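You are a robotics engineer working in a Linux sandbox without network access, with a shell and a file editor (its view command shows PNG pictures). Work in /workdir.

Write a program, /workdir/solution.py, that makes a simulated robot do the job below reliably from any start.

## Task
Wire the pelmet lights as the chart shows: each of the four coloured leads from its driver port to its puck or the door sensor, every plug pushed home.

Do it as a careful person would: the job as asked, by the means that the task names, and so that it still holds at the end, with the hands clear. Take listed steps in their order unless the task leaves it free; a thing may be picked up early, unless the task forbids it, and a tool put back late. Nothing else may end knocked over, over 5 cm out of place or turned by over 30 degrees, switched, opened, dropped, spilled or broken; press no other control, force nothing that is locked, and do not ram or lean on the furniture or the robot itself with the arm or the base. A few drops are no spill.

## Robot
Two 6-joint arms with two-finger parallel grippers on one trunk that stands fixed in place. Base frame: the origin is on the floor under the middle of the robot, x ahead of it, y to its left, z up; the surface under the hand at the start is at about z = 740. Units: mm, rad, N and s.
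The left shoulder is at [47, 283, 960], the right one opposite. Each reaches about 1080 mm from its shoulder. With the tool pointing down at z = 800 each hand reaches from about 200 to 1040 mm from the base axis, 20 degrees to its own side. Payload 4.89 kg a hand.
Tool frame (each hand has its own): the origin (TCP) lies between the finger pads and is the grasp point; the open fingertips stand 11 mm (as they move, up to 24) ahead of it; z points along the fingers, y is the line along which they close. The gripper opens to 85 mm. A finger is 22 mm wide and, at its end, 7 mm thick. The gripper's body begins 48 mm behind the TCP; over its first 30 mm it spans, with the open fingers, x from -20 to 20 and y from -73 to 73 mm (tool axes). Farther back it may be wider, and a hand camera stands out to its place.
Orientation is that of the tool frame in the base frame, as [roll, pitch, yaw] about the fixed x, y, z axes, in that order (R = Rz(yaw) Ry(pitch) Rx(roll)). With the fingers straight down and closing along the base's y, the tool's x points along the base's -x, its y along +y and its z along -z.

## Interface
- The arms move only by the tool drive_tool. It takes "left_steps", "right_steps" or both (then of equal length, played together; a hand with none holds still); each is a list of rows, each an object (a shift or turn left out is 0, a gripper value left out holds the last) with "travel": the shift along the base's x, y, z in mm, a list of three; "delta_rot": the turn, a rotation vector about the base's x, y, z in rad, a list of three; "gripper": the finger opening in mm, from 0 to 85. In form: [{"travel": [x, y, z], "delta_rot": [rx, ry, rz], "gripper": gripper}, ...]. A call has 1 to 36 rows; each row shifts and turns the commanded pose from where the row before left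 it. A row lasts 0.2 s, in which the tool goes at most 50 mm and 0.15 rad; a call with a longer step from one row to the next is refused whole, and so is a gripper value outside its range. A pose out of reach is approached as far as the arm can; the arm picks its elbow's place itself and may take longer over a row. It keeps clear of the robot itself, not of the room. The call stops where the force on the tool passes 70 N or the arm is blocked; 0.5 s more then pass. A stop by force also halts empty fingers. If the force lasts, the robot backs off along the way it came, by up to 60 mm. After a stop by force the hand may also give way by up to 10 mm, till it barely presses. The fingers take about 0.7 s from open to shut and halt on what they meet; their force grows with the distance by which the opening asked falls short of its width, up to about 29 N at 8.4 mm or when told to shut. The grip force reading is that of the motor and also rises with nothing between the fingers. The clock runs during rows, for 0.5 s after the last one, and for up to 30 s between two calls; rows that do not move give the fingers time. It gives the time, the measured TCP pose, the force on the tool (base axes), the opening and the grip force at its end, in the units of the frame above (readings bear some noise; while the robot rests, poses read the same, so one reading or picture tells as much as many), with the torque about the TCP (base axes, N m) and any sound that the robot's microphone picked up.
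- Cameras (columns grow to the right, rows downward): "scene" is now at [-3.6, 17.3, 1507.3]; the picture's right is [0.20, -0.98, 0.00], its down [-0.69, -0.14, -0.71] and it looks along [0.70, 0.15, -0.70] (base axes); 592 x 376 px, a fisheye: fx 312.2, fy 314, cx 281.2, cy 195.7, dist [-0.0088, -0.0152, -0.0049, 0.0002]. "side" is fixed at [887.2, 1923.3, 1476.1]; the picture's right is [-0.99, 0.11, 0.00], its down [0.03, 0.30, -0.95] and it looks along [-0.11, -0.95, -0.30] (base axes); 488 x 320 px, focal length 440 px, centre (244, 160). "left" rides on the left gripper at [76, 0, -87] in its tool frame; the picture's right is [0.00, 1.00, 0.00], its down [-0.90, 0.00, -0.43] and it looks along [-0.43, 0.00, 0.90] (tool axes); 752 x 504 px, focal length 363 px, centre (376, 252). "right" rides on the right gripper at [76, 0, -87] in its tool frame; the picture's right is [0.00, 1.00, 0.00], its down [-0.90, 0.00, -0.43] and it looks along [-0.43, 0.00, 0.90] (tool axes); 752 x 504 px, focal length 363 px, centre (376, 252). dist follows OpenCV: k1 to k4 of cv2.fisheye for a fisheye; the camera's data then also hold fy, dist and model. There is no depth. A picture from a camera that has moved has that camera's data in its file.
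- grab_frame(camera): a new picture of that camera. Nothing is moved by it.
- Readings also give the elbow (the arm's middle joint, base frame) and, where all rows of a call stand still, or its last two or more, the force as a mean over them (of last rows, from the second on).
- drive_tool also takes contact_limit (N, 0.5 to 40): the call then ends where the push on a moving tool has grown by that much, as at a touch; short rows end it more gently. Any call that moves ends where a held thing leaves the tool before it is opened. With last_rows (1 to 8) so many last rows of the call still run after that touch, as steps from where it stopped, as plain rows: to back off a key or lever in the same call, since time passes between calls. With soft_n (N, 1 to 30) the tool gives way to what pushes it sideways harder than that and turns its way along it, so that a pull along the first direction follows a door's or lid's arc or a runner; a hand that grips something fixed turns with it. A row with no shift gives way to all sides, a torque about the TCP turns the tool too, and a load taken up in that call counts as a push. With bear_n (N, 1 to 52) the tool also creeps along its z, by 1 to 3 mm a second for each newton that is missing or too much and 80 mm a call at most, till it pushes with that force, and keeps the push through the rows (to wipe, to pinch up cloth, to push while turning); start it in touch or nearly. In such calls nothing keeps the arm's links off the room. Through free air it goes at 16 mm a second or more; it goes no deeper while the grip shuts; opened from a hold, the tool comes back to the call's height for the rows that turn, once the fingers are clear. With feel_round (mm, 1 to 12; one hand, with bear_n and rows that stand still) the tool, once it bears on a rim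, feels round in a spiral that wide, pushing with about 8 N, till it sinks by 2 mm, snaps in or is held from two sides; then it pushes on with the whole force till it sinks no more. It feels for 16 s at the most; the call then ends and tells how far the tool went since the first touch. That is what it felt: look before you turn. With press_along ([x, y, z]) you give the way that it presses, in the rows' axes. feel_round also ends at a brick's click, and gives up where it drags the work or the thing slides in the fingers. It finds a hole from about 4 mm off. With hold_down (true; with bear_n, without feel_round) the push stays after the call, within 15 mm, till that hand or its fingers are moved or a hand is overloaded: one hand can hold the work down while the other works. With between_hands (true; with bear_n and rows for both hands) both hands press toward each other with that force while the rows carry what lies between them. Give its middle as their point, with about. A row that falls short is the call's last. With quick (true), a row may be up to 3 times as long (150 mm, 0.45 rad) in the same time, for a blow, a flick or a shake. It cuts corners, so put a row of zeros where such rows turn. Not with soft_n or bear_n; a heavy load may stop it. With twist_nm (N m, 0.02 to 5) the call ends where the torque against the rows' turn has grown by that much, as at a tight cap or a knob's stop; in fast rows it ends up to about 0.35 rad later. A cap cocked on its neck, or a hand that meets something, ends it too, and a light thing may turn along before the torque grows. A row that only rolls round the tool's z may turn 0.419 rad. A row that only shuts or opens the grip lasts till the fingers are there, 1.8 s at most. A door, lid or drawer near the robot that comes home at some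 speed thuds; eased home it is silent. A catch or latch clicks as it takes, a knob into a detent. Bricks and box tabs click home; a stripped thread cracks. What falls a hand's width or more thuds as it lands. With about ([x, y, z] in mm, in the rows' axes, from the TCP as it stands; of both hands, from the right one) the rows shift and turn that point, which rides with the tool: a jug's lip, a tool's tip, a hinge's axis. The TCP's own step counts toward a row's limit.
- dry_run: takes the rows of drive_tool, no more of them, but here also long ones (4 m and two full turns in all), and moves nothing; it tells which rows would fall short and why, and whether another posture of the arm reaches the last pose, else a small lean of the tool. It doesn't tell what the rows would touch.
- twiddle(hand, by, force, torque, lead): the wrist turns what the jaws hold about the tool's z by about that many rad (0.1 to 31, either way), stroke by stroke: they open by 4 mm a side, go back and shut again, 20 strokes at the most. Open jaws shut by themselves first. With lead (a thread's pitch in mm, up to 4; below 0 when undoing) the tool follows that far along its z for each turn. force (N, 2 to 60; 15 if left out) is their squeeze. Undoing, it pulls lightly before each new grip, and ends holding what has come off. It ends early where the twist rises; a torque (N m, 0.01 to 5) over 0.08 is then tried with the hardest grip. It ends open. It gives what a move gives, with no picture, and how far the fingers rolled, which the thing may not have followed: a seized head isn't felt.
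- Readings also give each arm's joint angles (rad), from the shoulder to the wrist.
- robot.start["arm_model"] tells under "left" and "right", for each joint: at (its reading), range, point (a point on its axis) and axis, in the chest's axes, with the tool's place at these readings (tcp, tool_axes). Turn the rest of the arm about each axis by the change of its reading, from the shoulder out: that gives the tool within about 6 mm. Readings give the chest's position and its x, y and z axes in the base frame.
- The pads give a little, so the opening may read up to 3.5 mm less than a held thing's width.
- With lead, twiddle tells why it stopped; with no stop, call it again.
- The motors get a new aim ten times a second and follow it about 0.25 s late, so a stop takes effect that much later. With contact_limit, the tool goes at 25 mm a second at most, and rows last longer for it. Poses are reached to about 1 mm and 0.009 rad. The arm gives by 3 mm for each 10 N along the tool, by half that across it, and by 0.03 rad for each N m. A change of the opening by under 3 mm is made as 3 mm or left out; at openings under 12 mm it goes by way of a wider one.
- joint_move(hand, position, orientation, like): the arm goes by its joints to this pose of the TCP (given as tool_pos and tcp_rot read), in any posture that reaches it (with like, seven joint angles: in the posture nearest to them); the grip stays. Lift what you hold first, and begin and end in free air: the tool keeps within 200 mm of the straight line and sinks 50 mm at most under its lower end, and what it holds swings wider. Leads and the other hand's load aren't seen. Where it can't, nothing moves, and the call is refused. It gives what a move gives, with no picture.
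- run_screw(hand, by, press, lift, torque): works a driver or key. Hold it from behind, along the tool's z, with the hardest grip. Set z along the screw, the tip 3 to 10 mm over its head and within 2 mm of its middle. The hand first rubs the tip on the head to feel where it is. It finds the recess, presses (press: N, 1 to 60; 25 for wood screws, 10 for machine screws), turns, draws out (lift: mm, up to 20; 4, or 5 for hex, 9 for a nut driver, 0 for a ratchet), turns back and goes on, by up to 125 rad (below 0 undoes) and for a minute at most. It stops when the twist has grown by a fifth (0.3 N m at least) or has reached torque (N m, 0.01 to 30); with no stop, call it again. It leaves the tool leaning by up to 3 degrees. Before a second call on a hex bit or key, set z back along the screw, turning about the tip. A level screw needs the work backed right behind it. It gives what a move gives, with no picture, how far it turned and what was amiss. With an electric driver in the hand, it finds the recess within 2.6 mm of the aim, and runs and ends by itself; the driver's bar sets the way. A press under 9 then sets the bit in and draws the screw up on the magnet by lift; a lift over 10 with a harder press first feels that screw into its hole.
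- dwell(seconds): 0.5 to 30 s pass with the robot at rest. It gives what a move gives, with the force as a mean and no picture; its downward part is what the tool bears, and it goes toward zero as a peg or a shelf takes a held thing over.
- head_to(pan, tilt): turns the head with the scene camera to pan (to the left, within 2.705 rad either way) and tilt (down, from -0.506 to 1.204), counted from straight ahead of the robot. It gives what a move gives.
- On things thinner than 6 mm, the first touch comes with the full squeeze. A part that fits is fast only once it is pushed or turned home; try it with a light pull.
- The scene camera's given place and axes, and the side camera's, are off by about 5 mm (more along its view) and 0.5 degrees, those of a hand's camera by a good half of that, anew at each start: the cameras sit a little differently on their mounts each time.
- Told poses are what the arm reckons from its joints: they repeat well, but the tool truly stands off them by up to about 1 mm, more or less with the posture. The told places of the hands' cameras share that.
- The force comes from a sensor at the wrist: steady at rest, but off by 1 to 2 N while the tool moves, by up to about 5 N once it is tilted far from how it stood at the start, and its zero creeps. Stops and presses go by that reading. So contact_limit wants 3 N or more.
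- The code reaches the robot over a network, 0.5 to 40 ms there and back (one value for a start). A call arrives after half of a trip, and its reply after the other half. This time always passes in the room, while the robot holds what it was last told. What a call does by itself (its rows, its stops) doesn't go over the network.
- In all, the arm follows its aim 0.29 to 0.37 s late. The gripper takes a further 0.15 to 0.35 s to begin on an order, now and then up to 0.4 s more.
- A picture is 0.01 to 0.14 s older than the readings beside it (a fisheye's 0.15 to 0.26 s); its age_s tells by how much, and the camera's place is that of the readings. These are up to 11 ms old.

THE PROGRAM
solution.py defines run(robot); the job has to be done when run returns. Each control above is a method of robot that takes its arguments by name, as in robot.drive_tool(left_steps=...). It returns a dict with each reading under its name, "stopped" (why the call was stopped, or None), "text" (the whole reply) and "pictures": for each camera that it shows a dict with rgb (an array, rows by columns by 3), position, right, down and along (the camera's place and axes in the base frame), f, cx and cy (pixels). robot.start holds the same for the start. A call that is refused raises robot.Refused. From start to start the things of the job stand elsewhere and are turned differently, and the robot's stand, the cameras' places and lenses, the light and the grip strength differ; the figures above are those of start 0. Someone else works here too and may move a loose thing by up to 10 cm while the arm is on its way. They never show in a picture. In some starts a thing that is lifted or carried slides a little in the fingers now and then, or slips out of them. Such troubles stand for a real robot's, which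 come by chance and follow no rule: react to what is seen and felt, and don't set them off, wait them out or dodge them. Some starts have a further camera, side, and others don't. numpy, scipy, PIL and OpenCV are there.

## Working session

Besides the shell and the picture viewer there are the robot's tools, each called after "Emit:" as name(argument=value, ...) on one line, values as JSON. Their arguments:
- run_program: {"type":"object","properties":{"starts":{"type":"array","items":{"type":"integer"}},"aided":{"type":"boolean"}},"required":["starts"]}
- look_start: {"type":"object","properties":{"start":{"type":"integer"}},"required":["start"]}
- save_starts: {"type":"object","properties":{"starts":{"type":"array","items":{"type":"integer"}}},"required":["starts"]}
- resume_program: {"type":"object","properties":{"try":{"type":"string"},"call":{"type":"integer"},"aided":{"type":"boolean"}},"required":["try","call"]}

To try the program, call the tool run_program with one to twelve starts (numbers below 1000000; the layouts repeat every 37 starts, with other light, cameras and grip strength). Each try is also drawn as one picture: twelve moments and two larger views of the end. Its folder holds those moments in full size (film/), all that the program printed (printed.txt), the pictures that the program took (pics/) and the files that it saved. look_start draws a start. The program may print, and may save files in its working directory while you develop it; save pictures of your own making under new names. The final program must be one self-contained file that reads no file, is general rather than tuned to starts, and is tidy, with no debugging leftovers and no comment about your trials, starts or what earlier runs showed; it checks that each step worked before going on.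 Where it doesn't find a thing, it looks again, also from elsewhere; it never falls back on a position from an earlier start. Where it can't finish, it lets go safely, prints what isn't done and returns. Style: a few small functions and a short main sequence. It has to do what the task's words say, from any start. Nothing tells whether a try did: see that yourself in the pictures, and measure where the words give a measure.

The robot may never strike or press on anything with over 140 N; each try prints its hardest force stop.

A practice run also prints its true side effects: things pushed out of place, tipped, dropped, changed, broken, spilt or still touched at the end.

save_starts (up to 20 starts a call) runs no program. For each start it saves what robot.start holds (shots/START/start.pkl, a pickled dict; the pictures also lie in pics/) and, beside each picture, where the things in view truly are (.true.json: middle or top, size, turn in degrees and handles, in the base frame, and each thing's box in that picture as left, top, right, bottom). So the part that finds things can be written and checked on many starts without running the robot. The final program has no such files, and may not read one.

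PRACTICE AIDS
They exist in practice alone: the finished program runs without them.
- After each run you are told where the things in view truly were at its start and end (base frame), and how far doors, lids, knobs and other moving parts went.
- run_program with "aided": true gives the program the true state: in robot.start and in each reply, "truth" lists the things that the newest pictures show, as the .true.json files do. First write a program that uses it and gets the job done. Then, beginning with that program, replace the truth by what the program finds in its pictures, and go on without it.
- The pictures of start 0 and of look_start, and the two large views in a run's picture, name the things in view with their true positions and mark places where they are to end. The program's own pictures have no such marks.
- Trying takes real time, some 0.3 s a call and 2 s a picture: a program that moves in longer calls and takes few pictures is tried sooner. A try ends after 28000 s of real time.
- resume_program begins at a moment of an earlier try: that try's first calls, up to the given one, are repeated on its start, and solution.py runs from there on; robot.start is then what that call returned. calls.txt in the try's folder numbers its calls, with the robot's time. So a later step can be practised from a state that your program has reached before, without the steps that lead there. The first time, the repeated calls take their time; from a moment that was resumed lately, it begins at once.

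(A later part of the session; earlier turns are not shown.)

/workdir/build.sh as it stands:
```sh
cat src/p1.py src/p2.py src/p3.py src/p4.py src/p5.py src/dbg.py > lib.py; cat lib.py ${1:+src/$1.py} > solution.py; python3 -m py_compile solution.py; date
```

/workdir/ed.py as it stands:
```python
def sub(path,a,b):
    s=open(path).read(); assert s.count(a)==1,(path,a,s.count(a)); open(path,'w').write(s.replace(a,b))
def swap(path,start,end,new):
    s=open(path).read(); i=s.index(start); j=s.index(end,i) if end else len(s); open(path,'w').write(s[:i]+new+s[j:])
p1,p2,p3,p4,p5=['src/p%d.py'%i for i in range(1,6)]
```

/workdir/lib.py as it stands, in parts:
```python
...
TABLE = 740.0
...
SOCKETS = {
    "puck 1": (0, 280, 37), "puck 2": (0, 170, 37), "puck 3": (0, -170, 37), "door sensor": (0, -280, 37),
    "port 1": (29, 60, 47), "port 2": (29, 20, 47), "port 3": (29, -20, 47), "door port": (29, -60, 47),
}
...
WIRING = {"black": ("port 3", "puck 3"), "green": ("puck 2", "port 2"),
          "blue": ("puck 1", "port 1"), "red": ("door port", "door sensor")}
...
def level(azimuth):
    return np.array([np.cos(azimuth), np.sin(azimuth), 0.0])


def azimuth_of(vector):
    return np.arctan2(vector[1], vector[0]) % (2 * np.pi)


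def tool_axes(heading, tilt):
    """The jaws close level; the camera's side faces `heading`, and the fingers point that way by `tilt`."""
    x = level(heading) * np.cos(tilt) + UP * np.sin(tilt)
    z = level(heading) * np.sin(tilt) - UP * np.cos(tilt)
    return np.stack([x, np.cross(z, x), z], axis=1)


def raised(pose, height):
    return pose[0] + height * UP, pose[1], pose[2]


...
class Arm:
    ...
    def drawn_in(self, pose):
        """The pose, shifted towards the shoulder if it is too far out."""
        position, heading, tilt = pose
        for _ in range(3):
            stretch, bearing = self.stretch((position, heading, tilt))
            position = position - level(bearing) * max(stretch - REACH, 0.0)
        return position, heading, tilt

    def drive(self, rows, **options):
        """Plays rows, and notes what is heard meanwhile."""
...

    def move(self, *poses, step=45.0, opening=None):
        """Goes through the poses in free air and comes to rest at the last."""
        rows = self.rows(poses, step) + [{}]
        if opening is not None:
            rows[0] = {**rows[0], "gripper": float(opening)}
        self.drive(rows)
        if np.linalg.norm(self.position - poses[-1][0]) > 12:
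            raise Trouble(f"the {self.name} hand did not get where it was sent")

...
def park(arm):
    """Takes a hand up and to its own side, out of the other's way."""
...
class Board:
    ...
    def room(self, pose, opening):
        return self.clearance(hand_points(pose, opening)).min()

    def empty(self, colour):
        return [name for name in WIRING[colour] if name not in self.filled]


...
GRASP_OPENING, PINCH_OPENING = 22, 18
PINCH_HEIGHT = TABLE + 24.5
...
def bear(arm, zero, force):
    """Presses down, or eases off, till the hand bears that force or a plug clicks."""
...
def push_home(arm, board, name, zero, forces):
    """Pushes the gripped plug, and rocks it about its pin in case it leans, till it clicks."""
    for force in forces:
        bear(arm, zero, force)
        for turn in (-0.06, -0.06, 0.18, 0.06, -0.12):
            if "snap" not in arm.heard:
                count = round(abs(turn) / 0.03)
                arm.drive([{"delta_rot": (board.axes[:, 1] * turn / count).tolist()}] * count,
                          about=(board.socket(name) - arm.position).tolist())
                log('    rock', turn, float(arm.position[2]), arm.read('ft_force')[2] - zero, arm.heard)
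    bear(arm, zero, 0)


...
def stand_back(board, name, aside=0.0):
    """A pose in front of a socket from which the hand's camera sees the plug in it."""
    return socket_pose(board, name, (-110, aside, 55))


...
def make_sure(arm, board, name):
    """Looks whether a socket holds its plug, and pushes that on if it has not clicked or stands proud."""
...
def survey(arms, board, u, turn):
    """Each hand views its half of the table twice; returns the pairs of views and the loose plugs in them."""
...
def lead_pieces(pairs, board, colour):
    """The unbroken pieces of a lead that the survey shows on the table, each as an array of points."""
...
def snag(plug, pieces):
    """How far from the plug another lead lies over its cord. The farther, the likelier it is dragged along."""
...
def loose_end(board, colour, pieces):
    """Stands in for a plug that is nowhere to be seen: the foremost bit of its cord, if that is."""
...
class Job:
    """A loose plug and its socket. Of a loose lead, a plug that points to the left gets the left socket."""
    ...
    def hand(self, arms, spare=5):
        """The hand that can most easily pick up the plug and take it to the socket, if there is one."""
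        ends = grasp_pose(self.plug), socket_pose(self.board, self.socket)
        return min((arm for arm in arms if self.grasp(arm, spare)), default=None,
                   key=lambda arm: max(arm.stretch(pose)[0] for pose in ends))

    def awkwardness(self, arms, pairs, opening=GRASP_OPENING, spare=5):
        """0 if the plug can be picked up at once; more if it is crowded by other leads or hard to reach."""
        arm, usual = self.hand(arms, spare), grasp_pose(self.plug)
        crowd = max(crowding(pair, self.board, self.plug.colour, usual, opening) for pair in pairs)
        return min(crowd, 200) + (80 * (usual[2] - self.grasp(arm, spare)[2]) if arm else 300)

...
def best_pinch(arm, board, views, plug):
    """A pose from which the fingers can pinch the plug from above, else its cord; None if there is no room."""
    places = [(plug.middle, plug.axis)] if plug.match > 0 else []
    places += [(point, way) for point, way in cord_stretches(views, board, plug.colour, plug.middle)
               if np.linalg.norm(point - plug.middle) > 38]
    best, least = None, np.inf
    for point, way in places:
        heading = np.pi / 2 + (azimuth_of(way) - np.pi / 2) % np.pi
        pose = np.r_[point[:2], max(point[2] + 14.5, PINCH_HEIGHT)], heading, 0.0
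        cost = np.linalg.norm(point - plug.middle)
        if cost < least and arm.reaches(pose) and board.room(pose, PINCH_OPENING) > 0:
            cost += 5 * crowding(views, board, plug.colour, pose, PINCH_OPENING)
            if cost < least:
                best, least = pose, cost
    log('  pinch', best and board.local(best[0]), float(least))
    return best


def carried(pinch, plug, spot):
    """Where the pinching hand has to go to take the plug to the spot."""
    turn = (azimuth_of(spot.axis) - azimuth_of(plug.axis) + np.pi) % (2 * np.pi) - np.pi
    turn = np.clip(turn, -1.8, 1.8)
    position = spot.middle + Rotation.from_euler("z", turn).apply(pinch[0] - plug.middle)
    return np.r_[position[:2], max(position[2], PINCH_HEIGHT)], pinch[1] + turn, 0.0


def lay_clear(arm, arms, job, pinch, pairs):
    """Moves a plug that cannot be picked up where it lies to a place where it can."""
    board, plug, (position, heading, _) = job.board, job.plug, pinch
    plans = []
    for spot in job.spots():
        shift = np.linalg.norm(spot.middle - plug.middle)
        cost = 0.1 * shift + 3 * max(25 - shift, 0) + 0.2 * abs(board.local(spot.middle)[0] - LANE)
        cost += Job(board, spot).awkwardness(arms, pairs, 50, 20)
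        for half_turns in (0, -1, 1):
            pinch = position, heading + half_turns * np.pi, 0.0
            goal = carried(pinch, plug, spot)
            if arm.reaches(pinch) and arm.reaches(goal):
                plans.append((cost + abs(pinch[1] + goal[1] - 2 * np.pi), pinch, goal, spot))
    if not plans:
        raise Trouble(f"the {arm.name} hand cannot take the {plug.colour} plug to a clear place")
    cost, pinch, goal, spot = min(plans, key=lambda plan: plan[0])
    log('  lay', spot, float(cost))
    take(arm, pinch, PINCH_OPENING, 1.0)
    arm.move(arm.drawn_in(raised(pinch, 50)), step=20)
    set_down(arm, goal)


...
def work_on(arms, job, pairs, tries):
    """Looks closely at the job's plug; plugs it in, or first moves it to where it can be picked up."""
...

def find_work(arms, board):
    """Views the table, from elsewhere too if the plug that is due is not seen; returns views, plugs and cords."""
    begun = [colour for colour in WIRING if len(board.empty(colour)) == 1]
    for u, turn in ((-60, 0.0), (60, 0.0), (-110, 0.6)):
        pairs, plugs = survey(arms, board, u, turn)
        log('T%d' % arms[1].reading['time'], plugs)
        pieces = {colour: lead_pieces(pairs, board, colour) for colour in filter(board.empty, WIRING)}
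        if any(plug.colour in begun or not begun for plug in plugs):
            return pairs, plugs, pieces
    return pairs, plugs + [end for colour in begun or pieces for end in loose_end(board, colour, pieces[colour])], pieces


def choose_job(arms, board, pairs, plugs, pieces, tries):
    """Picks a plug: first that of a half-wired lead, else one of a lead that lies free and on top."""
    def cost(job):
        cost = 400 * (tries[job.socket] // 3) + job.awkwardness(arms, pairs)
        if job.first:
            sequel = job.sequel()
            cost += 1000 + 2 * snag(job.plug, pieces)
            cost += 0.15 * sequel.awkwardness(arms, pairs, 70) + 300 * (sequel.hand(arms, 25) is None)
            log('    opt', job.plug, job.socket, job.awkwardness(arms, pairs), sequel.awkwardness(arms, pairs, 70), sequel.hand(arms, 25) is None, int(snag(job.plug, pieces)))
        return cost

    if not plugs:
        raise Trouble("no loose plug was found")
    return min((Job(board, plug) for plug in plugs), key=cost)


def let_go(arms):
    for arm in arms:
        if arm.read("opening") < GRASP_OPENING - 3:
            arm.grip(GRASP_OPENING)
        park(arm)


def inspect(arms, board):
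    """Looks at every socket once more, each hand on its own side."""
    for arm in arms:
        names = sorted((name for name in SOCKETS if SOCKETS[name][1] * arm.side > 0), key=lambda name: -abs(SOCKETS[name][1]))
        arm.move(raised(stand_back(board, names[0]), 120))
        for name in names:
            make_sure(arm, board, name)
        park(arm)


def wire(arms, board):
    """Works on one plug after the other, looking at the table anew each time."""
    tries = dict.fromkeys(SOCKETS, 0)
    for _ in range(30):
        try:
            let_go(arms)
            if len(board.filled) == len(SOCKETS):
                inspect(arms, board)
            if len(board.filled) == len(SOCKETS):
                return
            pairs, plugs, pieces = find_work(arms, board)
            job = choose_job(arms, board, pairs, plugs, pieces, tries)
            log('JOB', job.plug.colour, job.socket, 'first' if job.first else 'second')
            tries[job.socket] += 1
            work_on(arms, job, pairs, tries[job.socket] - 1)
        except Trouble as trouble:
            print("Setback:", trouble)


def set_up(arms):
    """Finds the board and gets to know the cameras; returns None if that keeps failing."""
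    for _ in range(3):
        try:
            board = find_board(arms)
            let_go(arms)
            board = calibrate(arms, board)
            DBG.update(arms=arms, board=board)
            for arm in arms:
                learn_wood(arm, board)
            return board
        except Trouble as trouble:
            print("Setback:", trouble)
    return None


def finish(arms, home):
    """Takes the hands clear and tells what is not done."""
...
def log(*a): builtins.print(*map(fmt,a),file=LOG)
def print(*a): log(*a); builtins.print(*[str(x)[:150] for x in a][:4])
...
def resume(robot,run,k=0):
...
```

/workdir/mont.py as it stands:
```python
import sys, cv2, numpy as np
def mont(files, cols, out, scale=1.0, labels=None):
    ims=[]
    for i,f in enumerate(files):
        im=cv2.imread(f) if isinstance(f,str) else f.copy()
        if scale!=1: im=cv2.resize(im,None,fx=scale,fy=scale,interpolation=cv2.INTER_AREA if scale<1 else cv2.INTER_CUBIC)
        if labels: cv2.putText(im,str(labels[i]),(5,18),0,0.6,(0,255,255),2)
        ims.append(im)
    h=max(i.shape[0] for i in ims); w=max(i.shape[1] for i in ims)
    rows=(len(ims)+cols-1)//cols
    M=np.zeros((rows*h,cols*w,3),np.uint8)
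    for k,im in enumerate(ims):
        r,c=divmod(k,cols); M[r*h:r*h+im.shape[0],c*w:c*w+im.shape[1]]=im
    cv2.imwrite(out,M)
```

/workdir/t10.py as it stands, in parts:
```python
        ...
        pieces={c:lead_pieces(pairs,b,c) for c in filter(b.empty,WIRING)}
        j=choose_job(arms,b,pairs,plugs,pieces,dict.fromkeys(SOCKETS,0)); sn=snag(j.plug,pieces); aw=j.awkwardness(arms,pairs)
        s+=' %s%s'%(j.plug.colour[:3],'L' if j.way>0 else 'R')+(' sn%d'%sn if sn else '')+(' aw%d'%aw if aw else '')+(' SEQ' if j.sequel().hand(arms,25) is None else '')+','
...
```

View /workdir/viz/a.png

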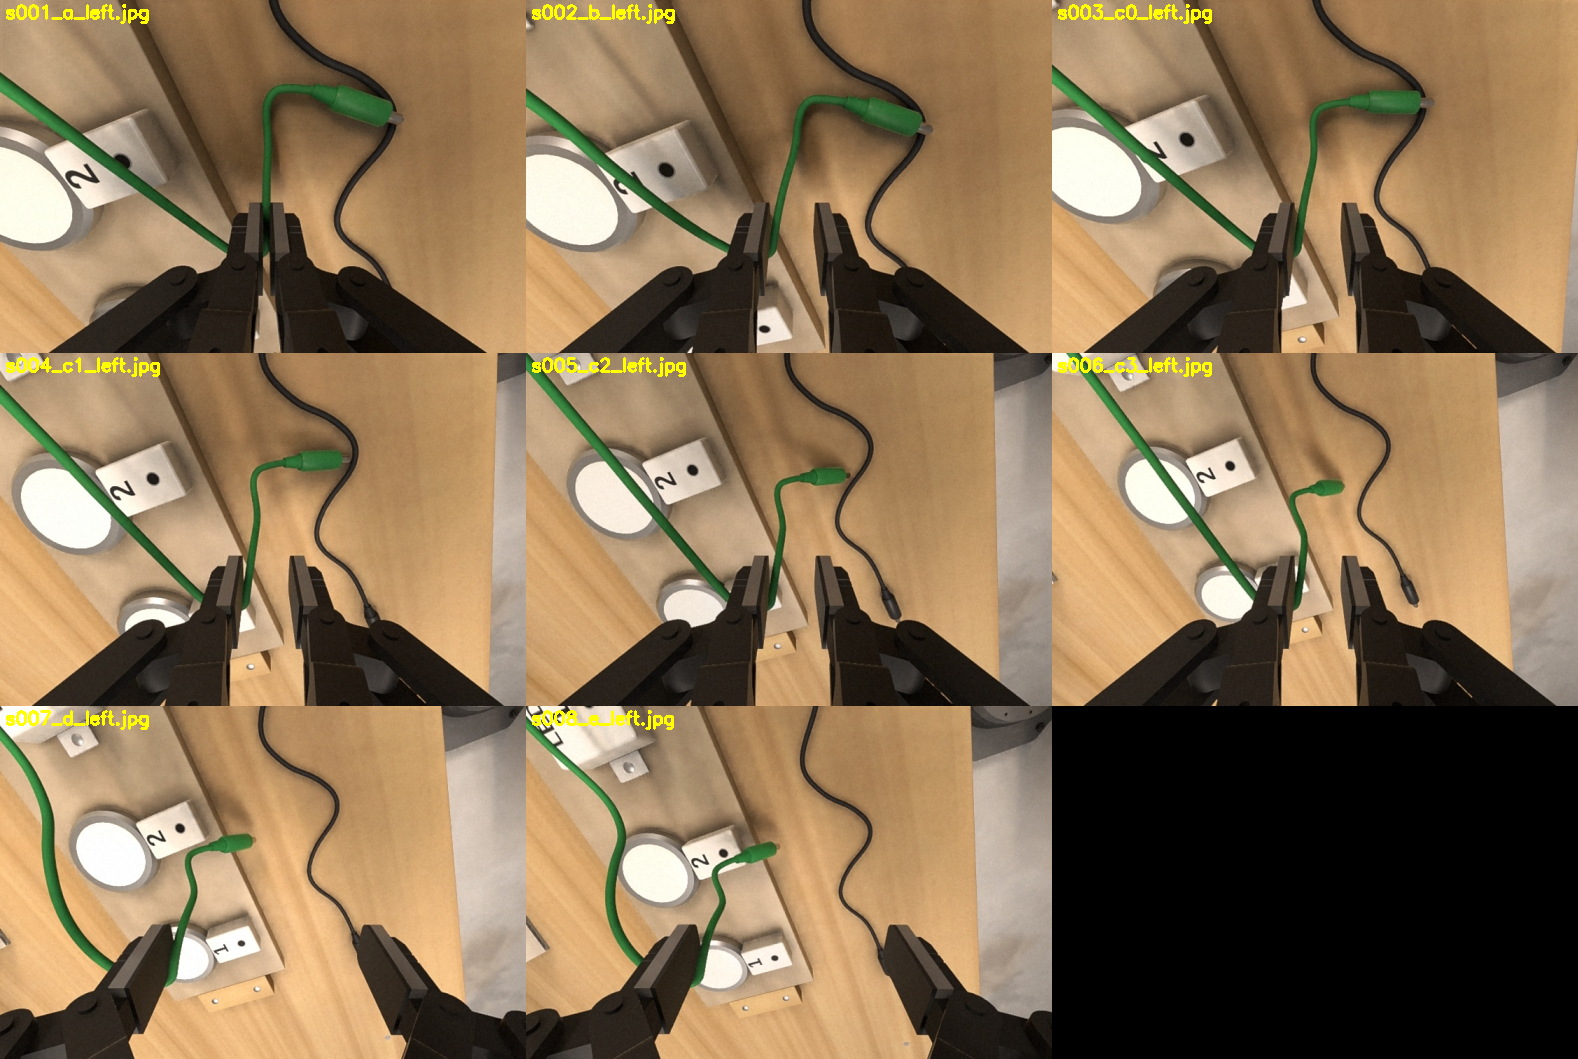

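```bash
cd /workdir; grep -v "^ *opt" runs/031_start210/log.txt | grep -n -B8 -A8 "came down" | cut -c1-330; ls runs/031_start210/*down* runs/031_start210/*close_0*; python3 - <<'E'
import glob
from mont import mont
fs=sorted(glob.glob('runs/031_start210/s0*.jpg'))
import re
dn=[f for f in fs if 'down_left' in f]; print(dn)
E
```

```text
60-bear 0 804.80 -1.90 snap
61-sunk -7.00 True
62-seat puck 1 1.50 0.88
63-T409 [green(-90.1,22.0,6.9 az261 p11 m0.86) green(-41.8,347.3,8.2 az80 p-13 m0.82) black(-42.8,60.4,8.3 az289 p-13 m0.77) black(-166.3,370.9,5.3 az110 p0 m0.74) black(16.1,-280.8,90.9 az316 p-54 m0.58)]
64-JOB green puck 2 first
65-close left green(-43.4,345.9,5.3 az84 p0 m0.91) awk 300 room -23.22 [710.99 816.01]
66-pinch [-43.4 345.9  23.8] 0.00
67-lay green(-120.0,365.9,5.3 az90 p0 m0.00) 11.95
68:Setback: the fingers came down on something
69-MOVE FAILED left from [832.4 235.3 775.8   4.6   0. ] via [[ 832.4  235.3 1000.     4.6    0. ] [ 500.   520.  1070.     3.1    0. ]] [True True] at [ 498.5  519.3 1057.6    3.1    0. ] [-0.5 -0.1  0.   1.9  1.8  1.6 -0.5] [ 0.6 -0.3 -0.4] None []
70-Setback: the left hand did not get where it was sent
71-T447 [green(-89.8,23.2,5.3 az261 p0 m0.85) black(-165.6,369.6,5.3 az109 p0 m0.85) black(-43.8,65.6,5.3 az286 p0 m0.83) green(-43.0,345.8,5.3 az84 p0 m0.81) black(16.9,-281.1,89.9 az315 p-54 m0.58)]
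72-JOB black port 3 first
73-close left black(-165.9,369.5,5.3 az110 p0 m0.68) awk 0 room 0.92 [644.09 778.39]
74-grip 12.50 [-0.1  0.2 -0.1] [ 0.8  0.3 -0.3]
75-top -0.19 6.50
76-peck 0 0 -3.00 [ 1.6 -1.5  6.9]
runs/031_start210/s003_close_0.jpg
runs/031_start210/s004_down_right.jpg
runs/031_start210/s008_close_0.jpg
runs/031_start210/s009_down_right.jpg
runs/031_start210/s014_close_0.jpg
runs/031_start210/s015_down_right.jpg
runs/031_start210/s019_close_0.jpg
runs/031_start210/s020_down_left.jpg
runs/031_start210/s024_close_0.jpg
runs/031_start210/s025_down_left.jpg
runs/031_start210/s028_close_0.jpg
runs/031_start210/s029_down_left.jpg
runs/031_start210/s034_close_0.jpg
runs/031_start210/s035_down_right.jpg
runs/031_start210/s039_close_0.jpg
runs/031_start210/s040_down_left.jpg
runs/031_start210/s043_close_0.jpg
runs/031_start210/s044_down_left.jpg
runs/031_start210/s049_close_0.jpg
runs/031_start210/s050_down_right.jpg
['runs/031_start210/s020_down_left.jpg', 'runs/031_start210/s025_down_left.jpg', 'runs/031_start210/s029_down_left.jpg', 'runs/031_start210/s040_down_left.jpg', 'runs/031_start210/s044_down_left.jpg']
```

```bash
cd /workdir; python3 - <<'E'
from mont import mont
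d='runs/031_start210/'
mont([d+'s024_close_0.jpg',d+'s025_down_left.jpg',d+'s039_close_0.jpg',d+'s040_down_left.jpg'],2,'viz/a.png',0.9)
E
```

```text
(no output)
```

View /workdir/viz/a.png

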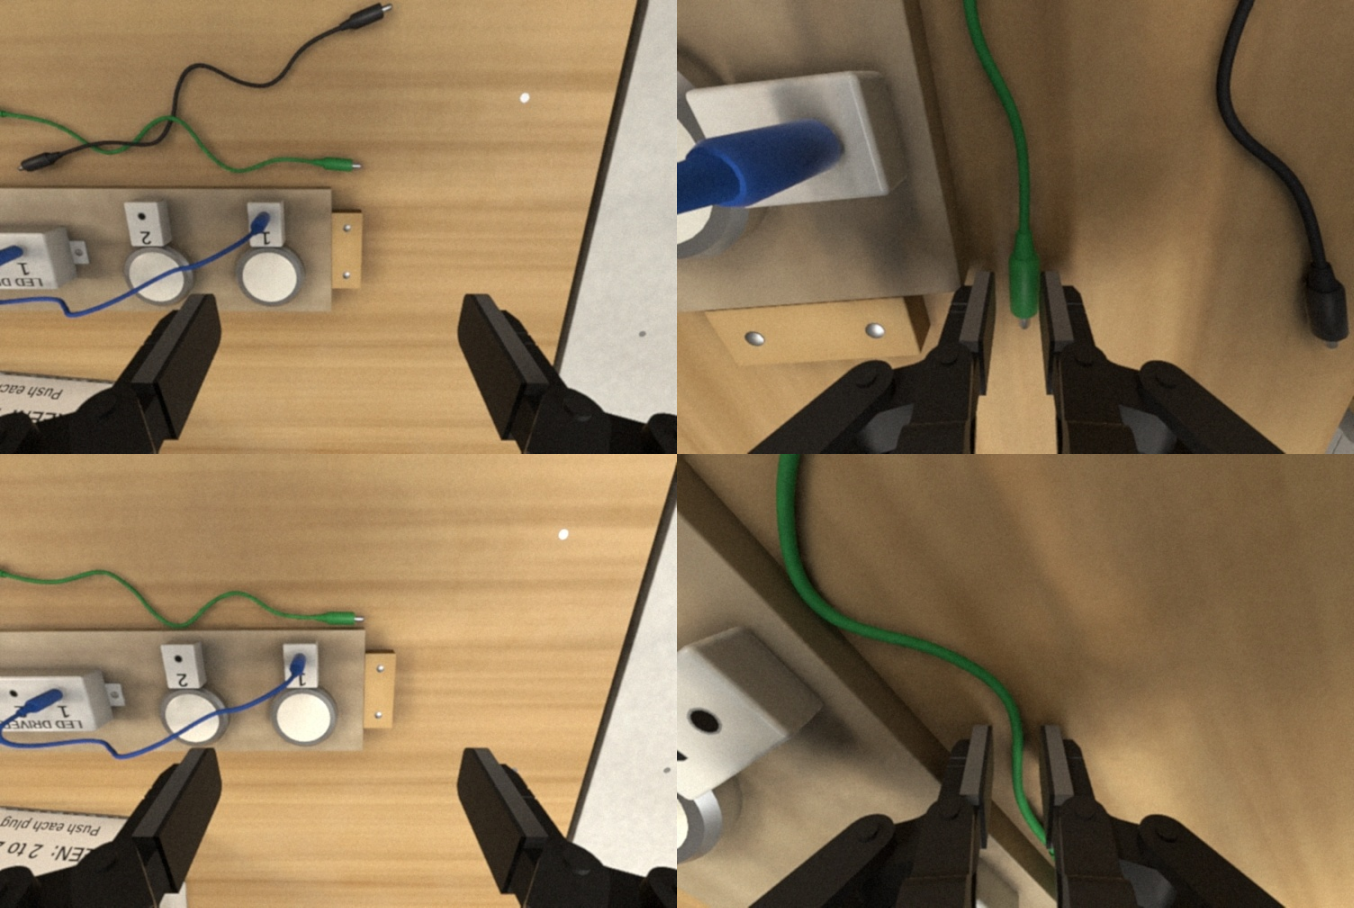

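```bash
cd /workdir; python3 - <<'E'
from ed import *
sub(p4,'''    """Pushes the gripped plug, and rocks it about its pin in case it leans, till it clicks."""
    for force in forces:
        bear(arm, zero, force)
        for turn in (-0.06, -0.06, 0.18, 0.06, -0.12):
            if "snap" not in arm.heard:
                count = round(abs(turn) / 0.03)
''','''    """Pushes the gripped plug till it clicks. In case it leans, it is rocked about its pin.

    The hand dips only as far as keeps the forearm off the table.
    """
    for force in forces:
        bear(arm, zero, force)
        dip = np.clip((arm.position[2] - TABLE - 57) / 290, 0.0, 0.12)
        for turn in np.diff([0.0, -dip / 2, -dip, 0.06, 0.12, 0.0]):
            if "snap" not in arm.heard:
                count = int(abs(turn) / 0.031) + 1
''')
sub(p1,'''    def move(self, *poses, step=45.0, opening=None):''','''    def move(self, *poses, step=45.0, opening=None, **options):''')
sub(p1,'''        self.drive(rows)
        if np''','''        self.drive(rows, **options)
        if np''')
sub(p1,'''def tool_axes(''','''def turn_between(start, end):
    """The shortest turn about the vertical from one direction to another."""
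    return (azimuth_of(end) - azimuth_of(start) + np.pi) % (2 * np.pi) - np.pi


def tool_axes(''')
swap(p5,'def carried(','def lay_clear','''def carried(pinch, plug, spot):
    """Where the pinching hand has to go to take the plug to the spot, without winding the cord round a finger."""
    cord = level(pinch[1])
    cord = cord * np.sign(cord @ (plug.middle + 10 * plug.axis - pinch[0]))
    turn = turn_between(cord, spot.axis) + np.clip(turn_between(plug.axis, cord), -0.7, 0.7)
    turn = np.clip(turn, -1.8, 1.8)
    position = spot.middle + Rotation.from_euler("z", turn).apply(pinch[0] - plug.middle)
    return np.r_[position[:2], max(position[2], PINCH_HEIGHT)], pinch[1] + turn, 0.0


''')
sub(p5,'''    arm.move(arm.drawn_in(raised(pinch, 50)), step=20)
''','''    arm.move(arm.drawn_in(raised(pinch, 50)), arm.drawn_in(raised(goal, 50)), step=20, contact_limit=10)
''')
sub(p5,"board.room(pose, PINCH_OPENING) > 0","board.room(pose, PINCH_OPENING + 3) > 0")
E
cat > src/exp9.py <<'E'


def run(robot):
    arms,board=resume(robot,'031_start254',14)
    log(board.filled)
    tries = dict.fromkeys(SOCKETS, 0)
    for k in range(4):
        try:
            let_go(arms)
            if not board.empty('green'): break
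            pairs, plugs, pieces = find_work(arms, board)
            job = choose_job(arms, board, pairs, plugs, pieces, tries)
            log('JOB', job.plug.colour, job.socket, 'first' if job.first else 'second')
            tries[job.socket] += 1
            work_on(arms, job, pairs, tries[job.socket] - 1)
        except Trouble as trouble:
            print("Setback:", trouble)
    finish(arms,board.home)
E
sh build.sh exp9; ls runs/031_start254/k*.pkl | sed -n 15p; sed -n 195,205p runs/031_start254/calls.txt
```

```text
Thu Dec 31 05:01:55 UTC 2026
runs/031_start254/k019_survey.pkl
195 374.8 s drive_tool
196 376.2 s drive_tool
197 377.5 s drive_tool
198 377.5 s grab_frame
199 381.3 s drive_tool
200 384.2 s drive_tool
201 384.2 s grab_frame
202 386.1 s drive_tool
203 386.1 s grab_frame
204 389.0 s drive_tool
205 393.8 s drive_tool
```

Emit:
resume_program(try="runs/031_start254", call=199, aided=true)

```text
start 254: the program ran to its end; ended at 527 s after 80 calls; force stops 0; side effects: none; picture: runs/035_start254/film.png
truly, at the start (base frame, mm): blue lighting lead middle [670.0, -371.0, 748.0]; blue lead plug middle [611.0, -214.0, 746.0], turned 20.0 degrees; blue lead plug middle [722.0, -528.0, 746.0], turned -160.0 degrees; green lighting lead middle [680.0, 131.0, 743.0]; green lead plug middle [657.0, -34.0, 746.0], turned 168.0 degrees; green lead plug middle [725.0, 291.0, 746.0], turned -12.0 degrees; black lighting lead middle [616.0, 150.0, 743.0]; black lead plug middle [602.0, -16.0, 746.0], turned 177.0 degrees; black lead plug middle [622.0, 316.0, 746.0], turned -3.0 degrees; red lighting lead middle [686.0, -255.0, 743.0]; red lead plug middle [695.0, -86.0, 746.0], turned -4.0 degrees; red lead plug middle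 [671.0, -422.0, 746.0], turned 175.0 degrees
truly, at the end (base frame, mm): blue lighting lead middle [670.0, -371.0, 748.0]; blue lead plug middle [611.0, -214.0, 746.0], turned 19.0 degrees; blue lead plug middle [722.0, -528.0, 746.0], turned -160.0 degrees; green lighting lead middle [775.0, -12.0, 836.0]; green lead plug middle [753.0, -90.0, 801.0], turned -172.0 degrees; green lead plug middle [724.0, 60.0, 790.0], turned 145.0 degrees; black lighting lead middle [640.0, 86.0, 743.0]; black lead plug middle [603.0, -75.0, 746.0], turned 162.0 degrees; black lead plug middle [622.0, 246.0, 746.0], turned 16.0 degrees; red lighting lead middle [686.0, -255.0, 743.0]; red lead plug middle [695.0, -86.0, 746.0], turned -4.0 degrees; red lead plug middle [671.0, -422.0, 746.0], turned 175.0 degrees
Not done: no red plug has clicked home in door port.
Not done: no red plug has clicked home in door sensor.
Not done: no blue plug has clicked home in port 1.
Not done: no black plug has clicked home in port 3.
Not done: no blue plug has clicked home in puck 1.
Not done: no black plug has clicked home in puck 3.
2 of 8 plugs are home.
```

```bash
cd /workdir; cut -c1-300 runs/035_start254/log.txt
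```

```text
{'port 2'}
T397 [blue(-113.3,-104.1,6.1 az109 p0 m0.94) black(-122.4,35.4,6.1 az247 p0 m0.93) green(-39.7,200.1,6.1 az62 p0 m0.90) blue(-1.9,-417.6,6.1 az290 p0 m0.89) red(-52.4,-310.1,6.1 az266 p0 m0.88) red(-29.3,22.0,6.1 az85 p0 m0.87) black(-102.2,352.6,6.1 az104 p0 m0.85)]
opt blue(-113.3,-104.1,6.1 az109 p0 m0.94) puck 1 300 66.00 False 0
opt black(-122.4,35.4,6.1 az247 p0 m0.93) puck 3 0.00 0.00 False 0
opt blue(-1.9,-417.6,6.1 az290 p0 m0.89) port 1 0.00 12.00 False 142
opt red(-52.4,-310.1,6.1 az266 p0 m0.88) door sensor 164.00 200.00 False 26
opt red(-29.3,22.0,6.1 az85 p0 m0.87) door port 300 94.00 False 327
opt black(-102.2,352.6,6.1 az104 p0 m0.85) port 3 0.00 29.00 False 0
JOB green puck 2 second
close left green(-39.3,200.3,6.1 az61 p0 m0.94) awk 300 room -10.79 [604.23 581.82]
pinch [-48.2 157.9  24.6] 73.40
lay green(-120.0,192.6,6.1 az157 p0 m0.00) 9.57
grip 3.20 [-0.1 -0.4  0.5] [-0.2 -0.1  0.2]
T457 [blue(-113.0,-104.6,6.1 az109 p0 m0.95) black(-121.3,35.4,6.1 az252 p0 m0.91) green(-115.0,193.5,6.1 az119 p0 m0.91) blue(-2.1,-417.3,6.1 az290 p0 m0.89) red(-52.8,-309.8,6.1 az266 p0 m0.88) red(-29.6,20.3,6.1 az85 p0 m0.86) black(-102.0,356.5,6.1 az106 p0 m0.84)]
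opt blue(-113.0,-104.6,6.1 az109 p0 m0.95) puck 1 300 64.00 False 0
opt black(-121.3,35.4,6.1 az252 p0 m0.91) puck 3 0.00 0.00 False 136
opt blue(-2.1,-417.3,6.1 az290 p0 m0.89) port 1 0.00 6.00 False 141
opt red(-52.8,-309.8,6.1 az266 p0 m0.88) door sensor 153.00 200.00 False 26
opt red(-29.6,20.3,6.1 az85 p0 m0.86) door port 300 98.00 False 325
opt black(-102.0,356.5,6.1 az106 p0 m0.84) port 3 0.00 38.00 False 218
JOB green puck 2 second
close right green(-115.1,193.5,6.1 az120 p0 m0.90) awk 19 room 1.71 [662.78 614.73]
grip 12.40 [-0.1 -0.   0.5] [-0.6 -1.   2.1]
top 0.30 10.80
peck 0 0 -3.00 [-0.8 -0.3  6.9]
bear 18 806.30 14.80 
bear 18 805.60 17.80 
rock -0.01 805.20 19.10 
rock -0.01 804.70 18.50 
rock 0.09 806.40 16.90 
rock 0.06 807.20 15.60 
rock -0.12 804.00 15.60 
bear 0 804.60 -1.70 
sunk -6.40 False
seat puck 2 2.75 0.89
collar 6.50
bear 24 825.50 21.60 snap
bear 0 825.80 -0.30 snap
seat puck 2 0.25 0.92
Not done: no red plug has clicked home in door port.
Not done: no red plug has clicked home in door sensor.
Not done: no blue plug has clicked home in port 1.
Not done: no black plug has clicked home in port 3.
Not done: no blue plug has clicked home in puck 1.
Not done: no black plug has clicked home in puck 3.
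2 of 8 plugs are home.
```

```bash
cd /workdir; for r in 031_start278 031_start198 031_start247 031_start196 031_start214; do echo == $r; grep -E "^(T[0-9]|JOB|opt|lay)" runs/$r/log.txt | sed -E 's/,[0-9.]+ az/ az/g; s/ p-?[0-9]+ m[0-9.]+//g; s/\.[0-9]+//g' | awk '/^T/{t=$0; o=""} /^opt/{o=o" |"$2$3" "$(NF-3)" sn"$NF} /^JOB/{ if ($NF=="first") print o" => "$2,$3,$4; else print "    "t}' | cut -c1-330; done
```

```text
== 031_start278
 |red(-74,-322az268) 28 sn122 |red(-62,11az88) 0 sn349 |black(-132,-33az274) 0 sn0 |blue(-39,-136az91) 302 sn209 |blue(-26,-470az273) 0 sn271 |black(-158,297az95) 0 sn0 |green(-78,87az255) 300 sn0 |green(13,407az72) 0 sn0 => black puck 3
    T181 [red(-74,-322 az269) red(-63,11 az88) blue(-39,-137 az91) black(-104,12 az131) green(-78,87 az255) blue(-26,-470 az273) green(12,407 az72) black(37,-152 az38)]
 |red(-74,-322az270) 40 sn121 |red(-63,11az88) 0 sn349 |blue(-39,-136az91) 301 sn208 |green(-78,90az255) 300 sn0 |blue(-26,-470az273) 0 sn270 |green(12,407az72) 0 sn0 => green puck 2
    T342 [red(-74,-322 az268) green(-132,-51 az215) blue(-39,-136 az91) blue(-26,-471 az273) red(-62,11 az88)]
 |red(-74,-322az268) 41 sn122 |red(-63,10az87) 0 sn348 |blue(-39,-137az91) 302 sn208 |blue(-26,-469az273) 0 sn270 => red door sensor
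 |red(-92,-370az290) 71 sn205 |red(-82,-44az74) 0 sn341 |blue(-8,-492az283) 0 sn335 |blue(-100,-185az100) 456 sn203 => red door sensor
    T544 [red(-95,-66 az117) blue(-94,-311 az294) blue(-51,-59 az39)]
    T587 [blue(-94,-312 az294) red(-160,-114 az154) blue(-52,-59 az39)]
 |blue(-95,-311az293) 0 sn0 |blue(-48,-56az40) 0 sn0 => blue port 1
    T751 [blue(-104,286 az143)]
== 031_start198
 |red(-71,-393az265) 16 sn0 |red(-35,-61az84) 300 sn0 |blue(-115,-457az258) 0 sn349 |black(-102,138az272) 300 sn115 |green(-70,53az273) 0 sn198 |green(-83,382az92) 0 sn173 |black(-145,460az96) 0 sn256 |blue(-36,-132az77) 500 sn237 => red door sensor
 |red(-135,-498az259) 0 sn0 |red(-62,-175az74) 42 sn0 |blue(-36,-133az76) 300 sn296 |green(-70,53az274) 0 sn199 |black(-102,138az273) 300 sn115 |blue(-109,-458az261) 95 sn192 |green(-83,382az92) 0 sn173 |black(-145,461az96) 0 sn257 => red door sensor
    T228 [red(-95,-93 az123) black(-102,138 az272) green(-70,53 az273) green(-83,383 az92) blue(-109,-458 az261) black(-145,461 az96) blue(-36,-133 az76)]
 |black(-102,138az272) 300 sn115 |blue(-36,-133az76) 300 sn0 |green(-70,53az274) 0 sn198 |green(-83,382az92) 0 sn175 |blue(-109,-459az261) 0 sn0 |black(-145,460az97) 0 sn257 => blue port 1
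    T364 [blue(-87,268 az117) black(-102,138 az273) green(-70,53 az273) green(-83,383 az92) black(-144,461 az96)]
    T407 [blue(-128,221 az158) black(-102,137 az273) green(-70,52 az273) green(-83,383 az91) black(-144,461 az97)]
 |black(-102,137az272) 300 sn116 |green(-70,52az273) 0 sn200 |green(-83,382az91) 0 sn175 |black(-144,461az96) 0 sn258 => green puck 2
    T557 [green(-106,-28 az233) black(-153,329 az78) black(-77,28 az307) green(-73,23 az77)]
 |black(-153,329az78) 0 sn0 |black(-77,29az309) 0 sn0 => black port 3
    T686 [black(-101,-220 az239)]
== 031_start247
 |red(-76,-392az271) 21 sn0 |red(-74,-59az89) 0 sn0 |blue(-40,-159az84) 377 sn244 |blue(-93,-486az263) 0 sn196 |green(-91,17az264) 0 sn179 |green(-43,345az83) 0 sn251 |black(-45,62az288) 0 sn140 |black(-166,370az107) 0 sn289 => red door port
    T179 [red(-86,-239 az227) green(-90,16 az264) blue(-92,-486 az262) black(-44,63 az287) green(-43,345 az81) black(-167,368 az109) blue(-40,-158 az66)]
 |blue(-39,-159az84) 300 sn0 |green(-91,17az263) 0 sn179 |blue(-92,-485az262) 0 sn0 |green(-43,345az81) 0 sn243 |black(-44,64az287) 300 sn501 |black(-167,369az109) 0 sn809 |black(21,-281az308) 300 sn496 => blue port 1
    T332 [black(-45,63 az287) blue(-70,248 az119) green(-91,18 az263) green(-44,345 az82) black(-166,368 az110) black(20,-281 az304)]
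 |green(-91,17az264) 0 sn179 |black(-44,62az287) 0 sn141 |green(-44,345az83) 8 sn243 |black(-166,371az107) 0 sn289 => black puck 3
    T502 [green(-139,142 az289) green(-34,409 az29) black(-109,31 az124) black(20,-280 az306)]
 |green(-139,142az289) 0 sn0 |green(-33,409az30) 300 sn0 => green puck 2
 |green(-145,105az275) 0 sn0 |green(-118,430az85) 0 sn0 => green puck 2
    T707 [green(-83,-26 az242) green(36,153 az335)]
== 031_start196
 |red(-64,-120az102) 0 sn277 |black(-161,13az272) 0 sn0 |red(17,-442az289) 0 sn187 |blue(-129,-56az110) 300 sn351 |black(-175,344az92) 0 sn0 |green(-39,71az272) 300 sn0 |green(-46,404az89) 0 sn0 |blue(-11,-371az298) 474 sn113 => black puck 3
    T162 [red(-64,-119 az103) red(17,-441 az289) blue(-129,-57 az109) black(-77,31 az112) green(-40,72 az273) green(-46,403 az90) blue(-10,-372 az298) black(36,-154 az35) black(22,-91 az65)]
 |red(-64,-119az102) 8 sn277 |red(17,-442az289) 0 sn188 |blue(-129,-57az110) 300 sn350 |green(-40,72az272) 300 sn0 |green(-46,404az89) 0 sn0 |blue(-11,-371az297) 442 sn114 => green port 2
 |red(-64,-119az103) 0 sn277 |red(17,-441az289) 0 sn187 |blue(-129,-56az110) 300 sn351 |green(-98,72az267) 8 sn0 |green(-45,403az83) 0 sn0 |blue(-12,-371az297) 450 sn113 => green port 2
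    T378 [red(18,-442 az289) red(-64,-119 az102) blue(-129,-56 az110) green(-91,201 az125) blue(-11,-371 az297)]
 |red(17,-441az289) 0 sn187 |red(-64,-119az102) 0 sn277 |blue(-129,-56az110) 300 sn351 |blue(-11,-371az298) 446 sn113 => red door sensor
    T559 [red(-134,-71 az153) blue(-118,-21 az107) blue(-29,-338 az280)]
 |blue(-118,-20az106) 300 sn0 |blue(-28,-338az281) 300 sn0 => blue puck 1
 |blue(-139,58az90) 0 sn0 |blue(-57,-261az291) 0 sn0 => blue puck 1
    T740 [blue(-87,108 az247)]
== 031_start214
 |red(9,-461az280) 0 sn0 |green(-66,397az85) 7 sn280 |red(-45,-132az99) 300 sn0 |blue(-133,-336az274) 0 sn0 |green(-95,67az265) 0 sn349 |blue(-155,-5az93) 0 sn0 |black(-86,145az266) 47 sn273 |black(-62,478az84) 0 sn356 => red door sensor
    T185 [red(-112,-67 az136) green(-65,397 az85) green(-95,67 az265) blue(-155,-6 az94) blue(-133,-336 az274) black(-86,146 az267) black(-63,469 az258)]
 |blue(-154,-5az94) 0 sn0 |green(-96,68az265) 0 sn348 |blue(-133,-336az274) 0 sn0 |black(-86,146az267) 60 sn271 |black(-62,476az85) 0 sn348 |green(-66,390az265) 5 sn267 => blue puck 1
    T346 [blue(-105,92 az230) green(-95,66 az265) black(-86,145 az266) black(-62,478 az85) green(-66,393 az266)]
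    T392 [green(-65,397 az85) blue(-140,105 az206) green(-96,66 az264) black(-62,478 az85) black(-87,152 az264)]
 |green(-96,66az264) 0 sn349 |black(-88,146az264) 21 sn271 |black(-62,479az85) 0 sn348 |green(-65,395az265) 2 sn269 => green port 2
 |green(-129,375az105) 0 sn0 |green(-95,57az255) 0 sn0 |black(-94,146az278) 0 sn205 |black(-63,474az78) 0 sn267 => green puck 2
    T568 [black(-94,145 az277) green(-90,-25 az236) black(-63,475 az77)]
 |black(-95,146az277) 0 sn0 |black(-63,474az77) 0 sn0 => black puck 3
    T706 [black(-110,32 az141) black(23,-90 az116)]
```

```bash
cd /workdir; cat > t13.py <<'E'
import glob,re,collections,numpy as np
rows=[];true=[];n=0
for f in sorted(glob.glob('runs/02[34]_*/log.txt')+glob.glob('runs/03[01]_*/log.txt')):
    L=[l.strip() for l in open(f)]; filled=set(); job=None
    W={"black": ("port 3", "puck 3"), "green": ("puck 2", "port 2"),"blue": ("puck 1", "port 1"), "red": ("door port", "door sensor")}
    for l in L:
        m=re.match(r'seat (.+) (-?[\d.]+) ([\d.]+)$',l)
        if m and float(m[3])>0.4: filled.add(m[1])
        if re.match(r'T\d',l):
            n+=1
            P=re.findall(r'(\w+)\((-?[\d.]+),(-?[\d.]+),([\d.-]+) az(\d+) p(-?\d+) m([\d.]+)',l)
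            for c in W:
                k=sum(s not in filled for s in W[c]); Q=[p for p in P if p[0]==c]
                Q.sort(key=lambda p:-float(p[6])+float(p[3])/200)
                for p in Q[k:]: rows.append((c,k,*map(float,p[1:]),f[5:-8]))
                for p in Q[:k]: true.append((c,k,*map(float,p[1:]),f[5:-8]))
                if len(Q)<k: rows.append(('MISSING '+c,k,0,0,0,0,0,0,f[5:-8]+' '+l[:5]))
print(n,len(rows))
C=collections.defaultdict(list)
for r in rows: C[(r[0],r[1],int(r[2]//25*25),int(r[3]//40*40))].append(r)
for k,v in sorted(C.items()): print(k,len(v),'z',min(r[4] for r in v),max(r[4] for r in v),'m',max(r[7] for r in v),v[0][-1] if k[0][0]!='M' else [r[-1] for r in v][:4])
print('true high or weak:'); 
for r in true:
    if r[4]>25 or r[7]<0.62: print(r)
E
python3 t13.py | head -70
```

```text
440 143
('MISSING black', 2, 0, 0) 2 z 0 0 m 0 ['024_start71 T463 ', '031_start254 T477 ']
('MISSING blue', 2, 0, 0) 11 z 0 0 m 0 ['024_start75 T71 [', '024_start75 T146 ', '024_start75 T207 ', '030_start186 T71 [']
('MISSING green', 1, 0, 0) 60 z 0 0 m 0 ['031_start254 T454 ', '031_start254 T477 ', '031_start254 T493 ', '031_start254 T586 ']
('MISSING green', 2, 0, 0) 1 z 0 0 m 0 ['024_start68 T146 ']
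('MISSING red', 2, 0, 0) 5 z 0 0 m 0 ['023_start56 T562 ', '023_start56 T618 ', '031_start254 T743 ', '031_start254 T816 ']
('black', 1, 0, -320) 5 z 86.1 94.5 m 0.72 023_start47
('black', 1, 0, -280) 1 z 75.4 75.4 m 0.74 023_start47
('black', 1, 0, -120) 7 z 23.4 42.4 m 0.64 023_start48
('black', 1, 0, -80) 1 z 35.8 35.8 m 0.6 031_start235
('black', 1, 25, -160) 10 z 33.2 46.7 m 0.7 023_start46
('black', 2, -50, 120) 1 z 16.1 16.1 m 0.56 031_start219
('black', 2, -50, 160) 1 z 8.1 8.1 m 0.57 030_start182
('black', 2, -25, 600) 2 z -6.7 0.7 m 0.56 023_start56
('black', 2, 0, -320) 16 z 84.7 95.6 m 0.74 023_start47
('black', 2, 0, -280) 5 z 72.6 94.1 m 0.72 023_start47
('blue', 1, -50, 120) 1 z 6.7 6.7 m 0.59 024_start71
('blue', 1, 50, 0) 1 z 16.1 16.1 m 0.6 023_start48
('green', 1, -75, 0) 1 z 4.5 4.5 m 0.55 031_start198
('green', 1, -50, 80) 1 z 3.3 3.3 m 0.57 031_start206
('green', 1, 25, 120) 2 z 35.3 36.6 m 0.63 023_start51
('red', 1, -25, -280) 2 z 103.5 105.1 m 0.55 024_start67
('red', 1, 0, -320) 1 z 75.4 75.4 m 0.67 030_start182
('red', 1, 25, -320) 6 z 49.9 77.6 m 0.64 024_start58
true high or weak:
('black', 2, -31.0, 129.3, 8.7, 305.0, -74.0, 0.6, '024_start71')
('blue', 2, -36.5, -132.9, 6.4, 76.0, 0.0, 0.59, '030_start161')
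('blue', 2, -36.4, -132.8, 6.1, 77.0, 0.0, 0.58, '031_start198')
('green', 2, -66.2, 393.6, 8.0, 266.0, 15.0, 0.61, '031_start214')
('black', 2, -26.6, 164.4, 10.8, 275.0, -23.0, 0.57, '031_start219')
('blue', 2, -37.1, -134.0, 6.4, 76.0, 0.0, 0.61, '031_start235')
('green', 2, 16.0, 209.5, 28.9, 105.0, -21.0, 0.92, '031_start254')
```

```bash
cd /workdir; python3 - <<'E'
from ed import *
swap(p5,'def find_work(','def let_go','''def find_work(arms, board):
    """Views the table, from elsewhere too if the plug that is due is not seen; returns views, plugs and cords."""
    if len(board.filled) == len(SOCKETS):
        return [], [], {}
    begun = [colour for colour in WIRING if len(board.empty(colour)) == 1]
    for u, turn in ((-60, 0.0), (60, 0.0), (-110, 0.6)):
        pairs, plugs = survey(arms, board, u, turn)
        log('T%d' % arms[1].reading['time'], plugs)
        pieces = {colour: lead_pieces(pairs, board, colour) for colour in filter(board.empty, WIRING)}
        if any(plug.colour in begun or not begun for plug in plugs):
            return pairs, plugs, pieces
    for colour in begun or pieces:
        plugs += loose_end(board, colour, pieces[colour])
    return pairs, plugs, pieces


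def choose_job(arms, board, pairs, plugs, pieces, tried):
    """Picks a plug: first that of a half-wired lead, else one of a lead that lies free and on top."""
    def cost(job):
        earlier = tried[job.socket]
        in_vain = sum(np.linalg.norm(plug.middle - job.plug.middle) < 15 for plug in earlier)
        total = 400 * (len(earlier) // 3) + 200 * in_vain + 600 * max(0.75 - job.plug.match, 0)
        total += job.awkwardness(arms, pairs)
        if job.first:
            sequel = job.sequel()
            total += 1000 + 2 * snag(job.plug, pieces)
            total += 0.15 * sequel.awkwardness(arms, pairs, 70) + 300 * (sequel.hand(arms, 25) is None)
            log('    opt', job.plug, job.socket, job.awkwardness(arms, pairs), sequel.awkwardness(arms, pairs, 70), sequel.hand(arms, 25) is None, int(snag(job.plug, pieces)))
        return total

    return min((Job(board, plug) for plug in plugs), key=cost)


''')
swap(p5,'def inspect(','def set_up','''def inspect(arms, board):
    """Looks at every socket once more, each hand on its own side; returns whether all is as it was thought."""
    thought = set(board.filled)
    for arm in arms:
        names = [name for name in SOCKETS if SOCKETS[name][1] * arm.side > 0]
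        names.sort(key=lambda name: -abs(SOCKETS[name][1]))
        arm.move(raised(stand_back(board, names[0]), 120))
        for name in names:
            make_sure(arm, board, name)
        park(arm)
    return board.filled == thought


def wire(arms, board):
    """Works on one plug after the other, looking at the table anew each time, till no loose one is left."""
    tried = {name: [] for name in SOCKETS}
    for _ in range(30):
        try:
            let_go(arms)
            pairs, plugs, pieces = find_work(arms, board)
            if plugs:
                job = choose_job(arms, board, pairs, plugs, pieces, tried)
                log('JOB', job.plug.colour, job.socket, 'first' if job.first else 'second')
                tried[job.socket].append(job.plug)
                work_on(arms, job, pairs, len(tried[job.socket]) - 1)
            elif inspect(arms, board):
                return
        except Trouble as trouble:
            print("Setback:", trouble)


''')
E
sed -i 's/dict.fromkeys(SOCKETS,0)/{n:[] for n in SOCKETS}/' t10.py; sh build.sh; rm -rf old/src_run036; cp -r src old/src_run036
```

```text
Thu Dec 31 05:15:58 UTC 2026
```

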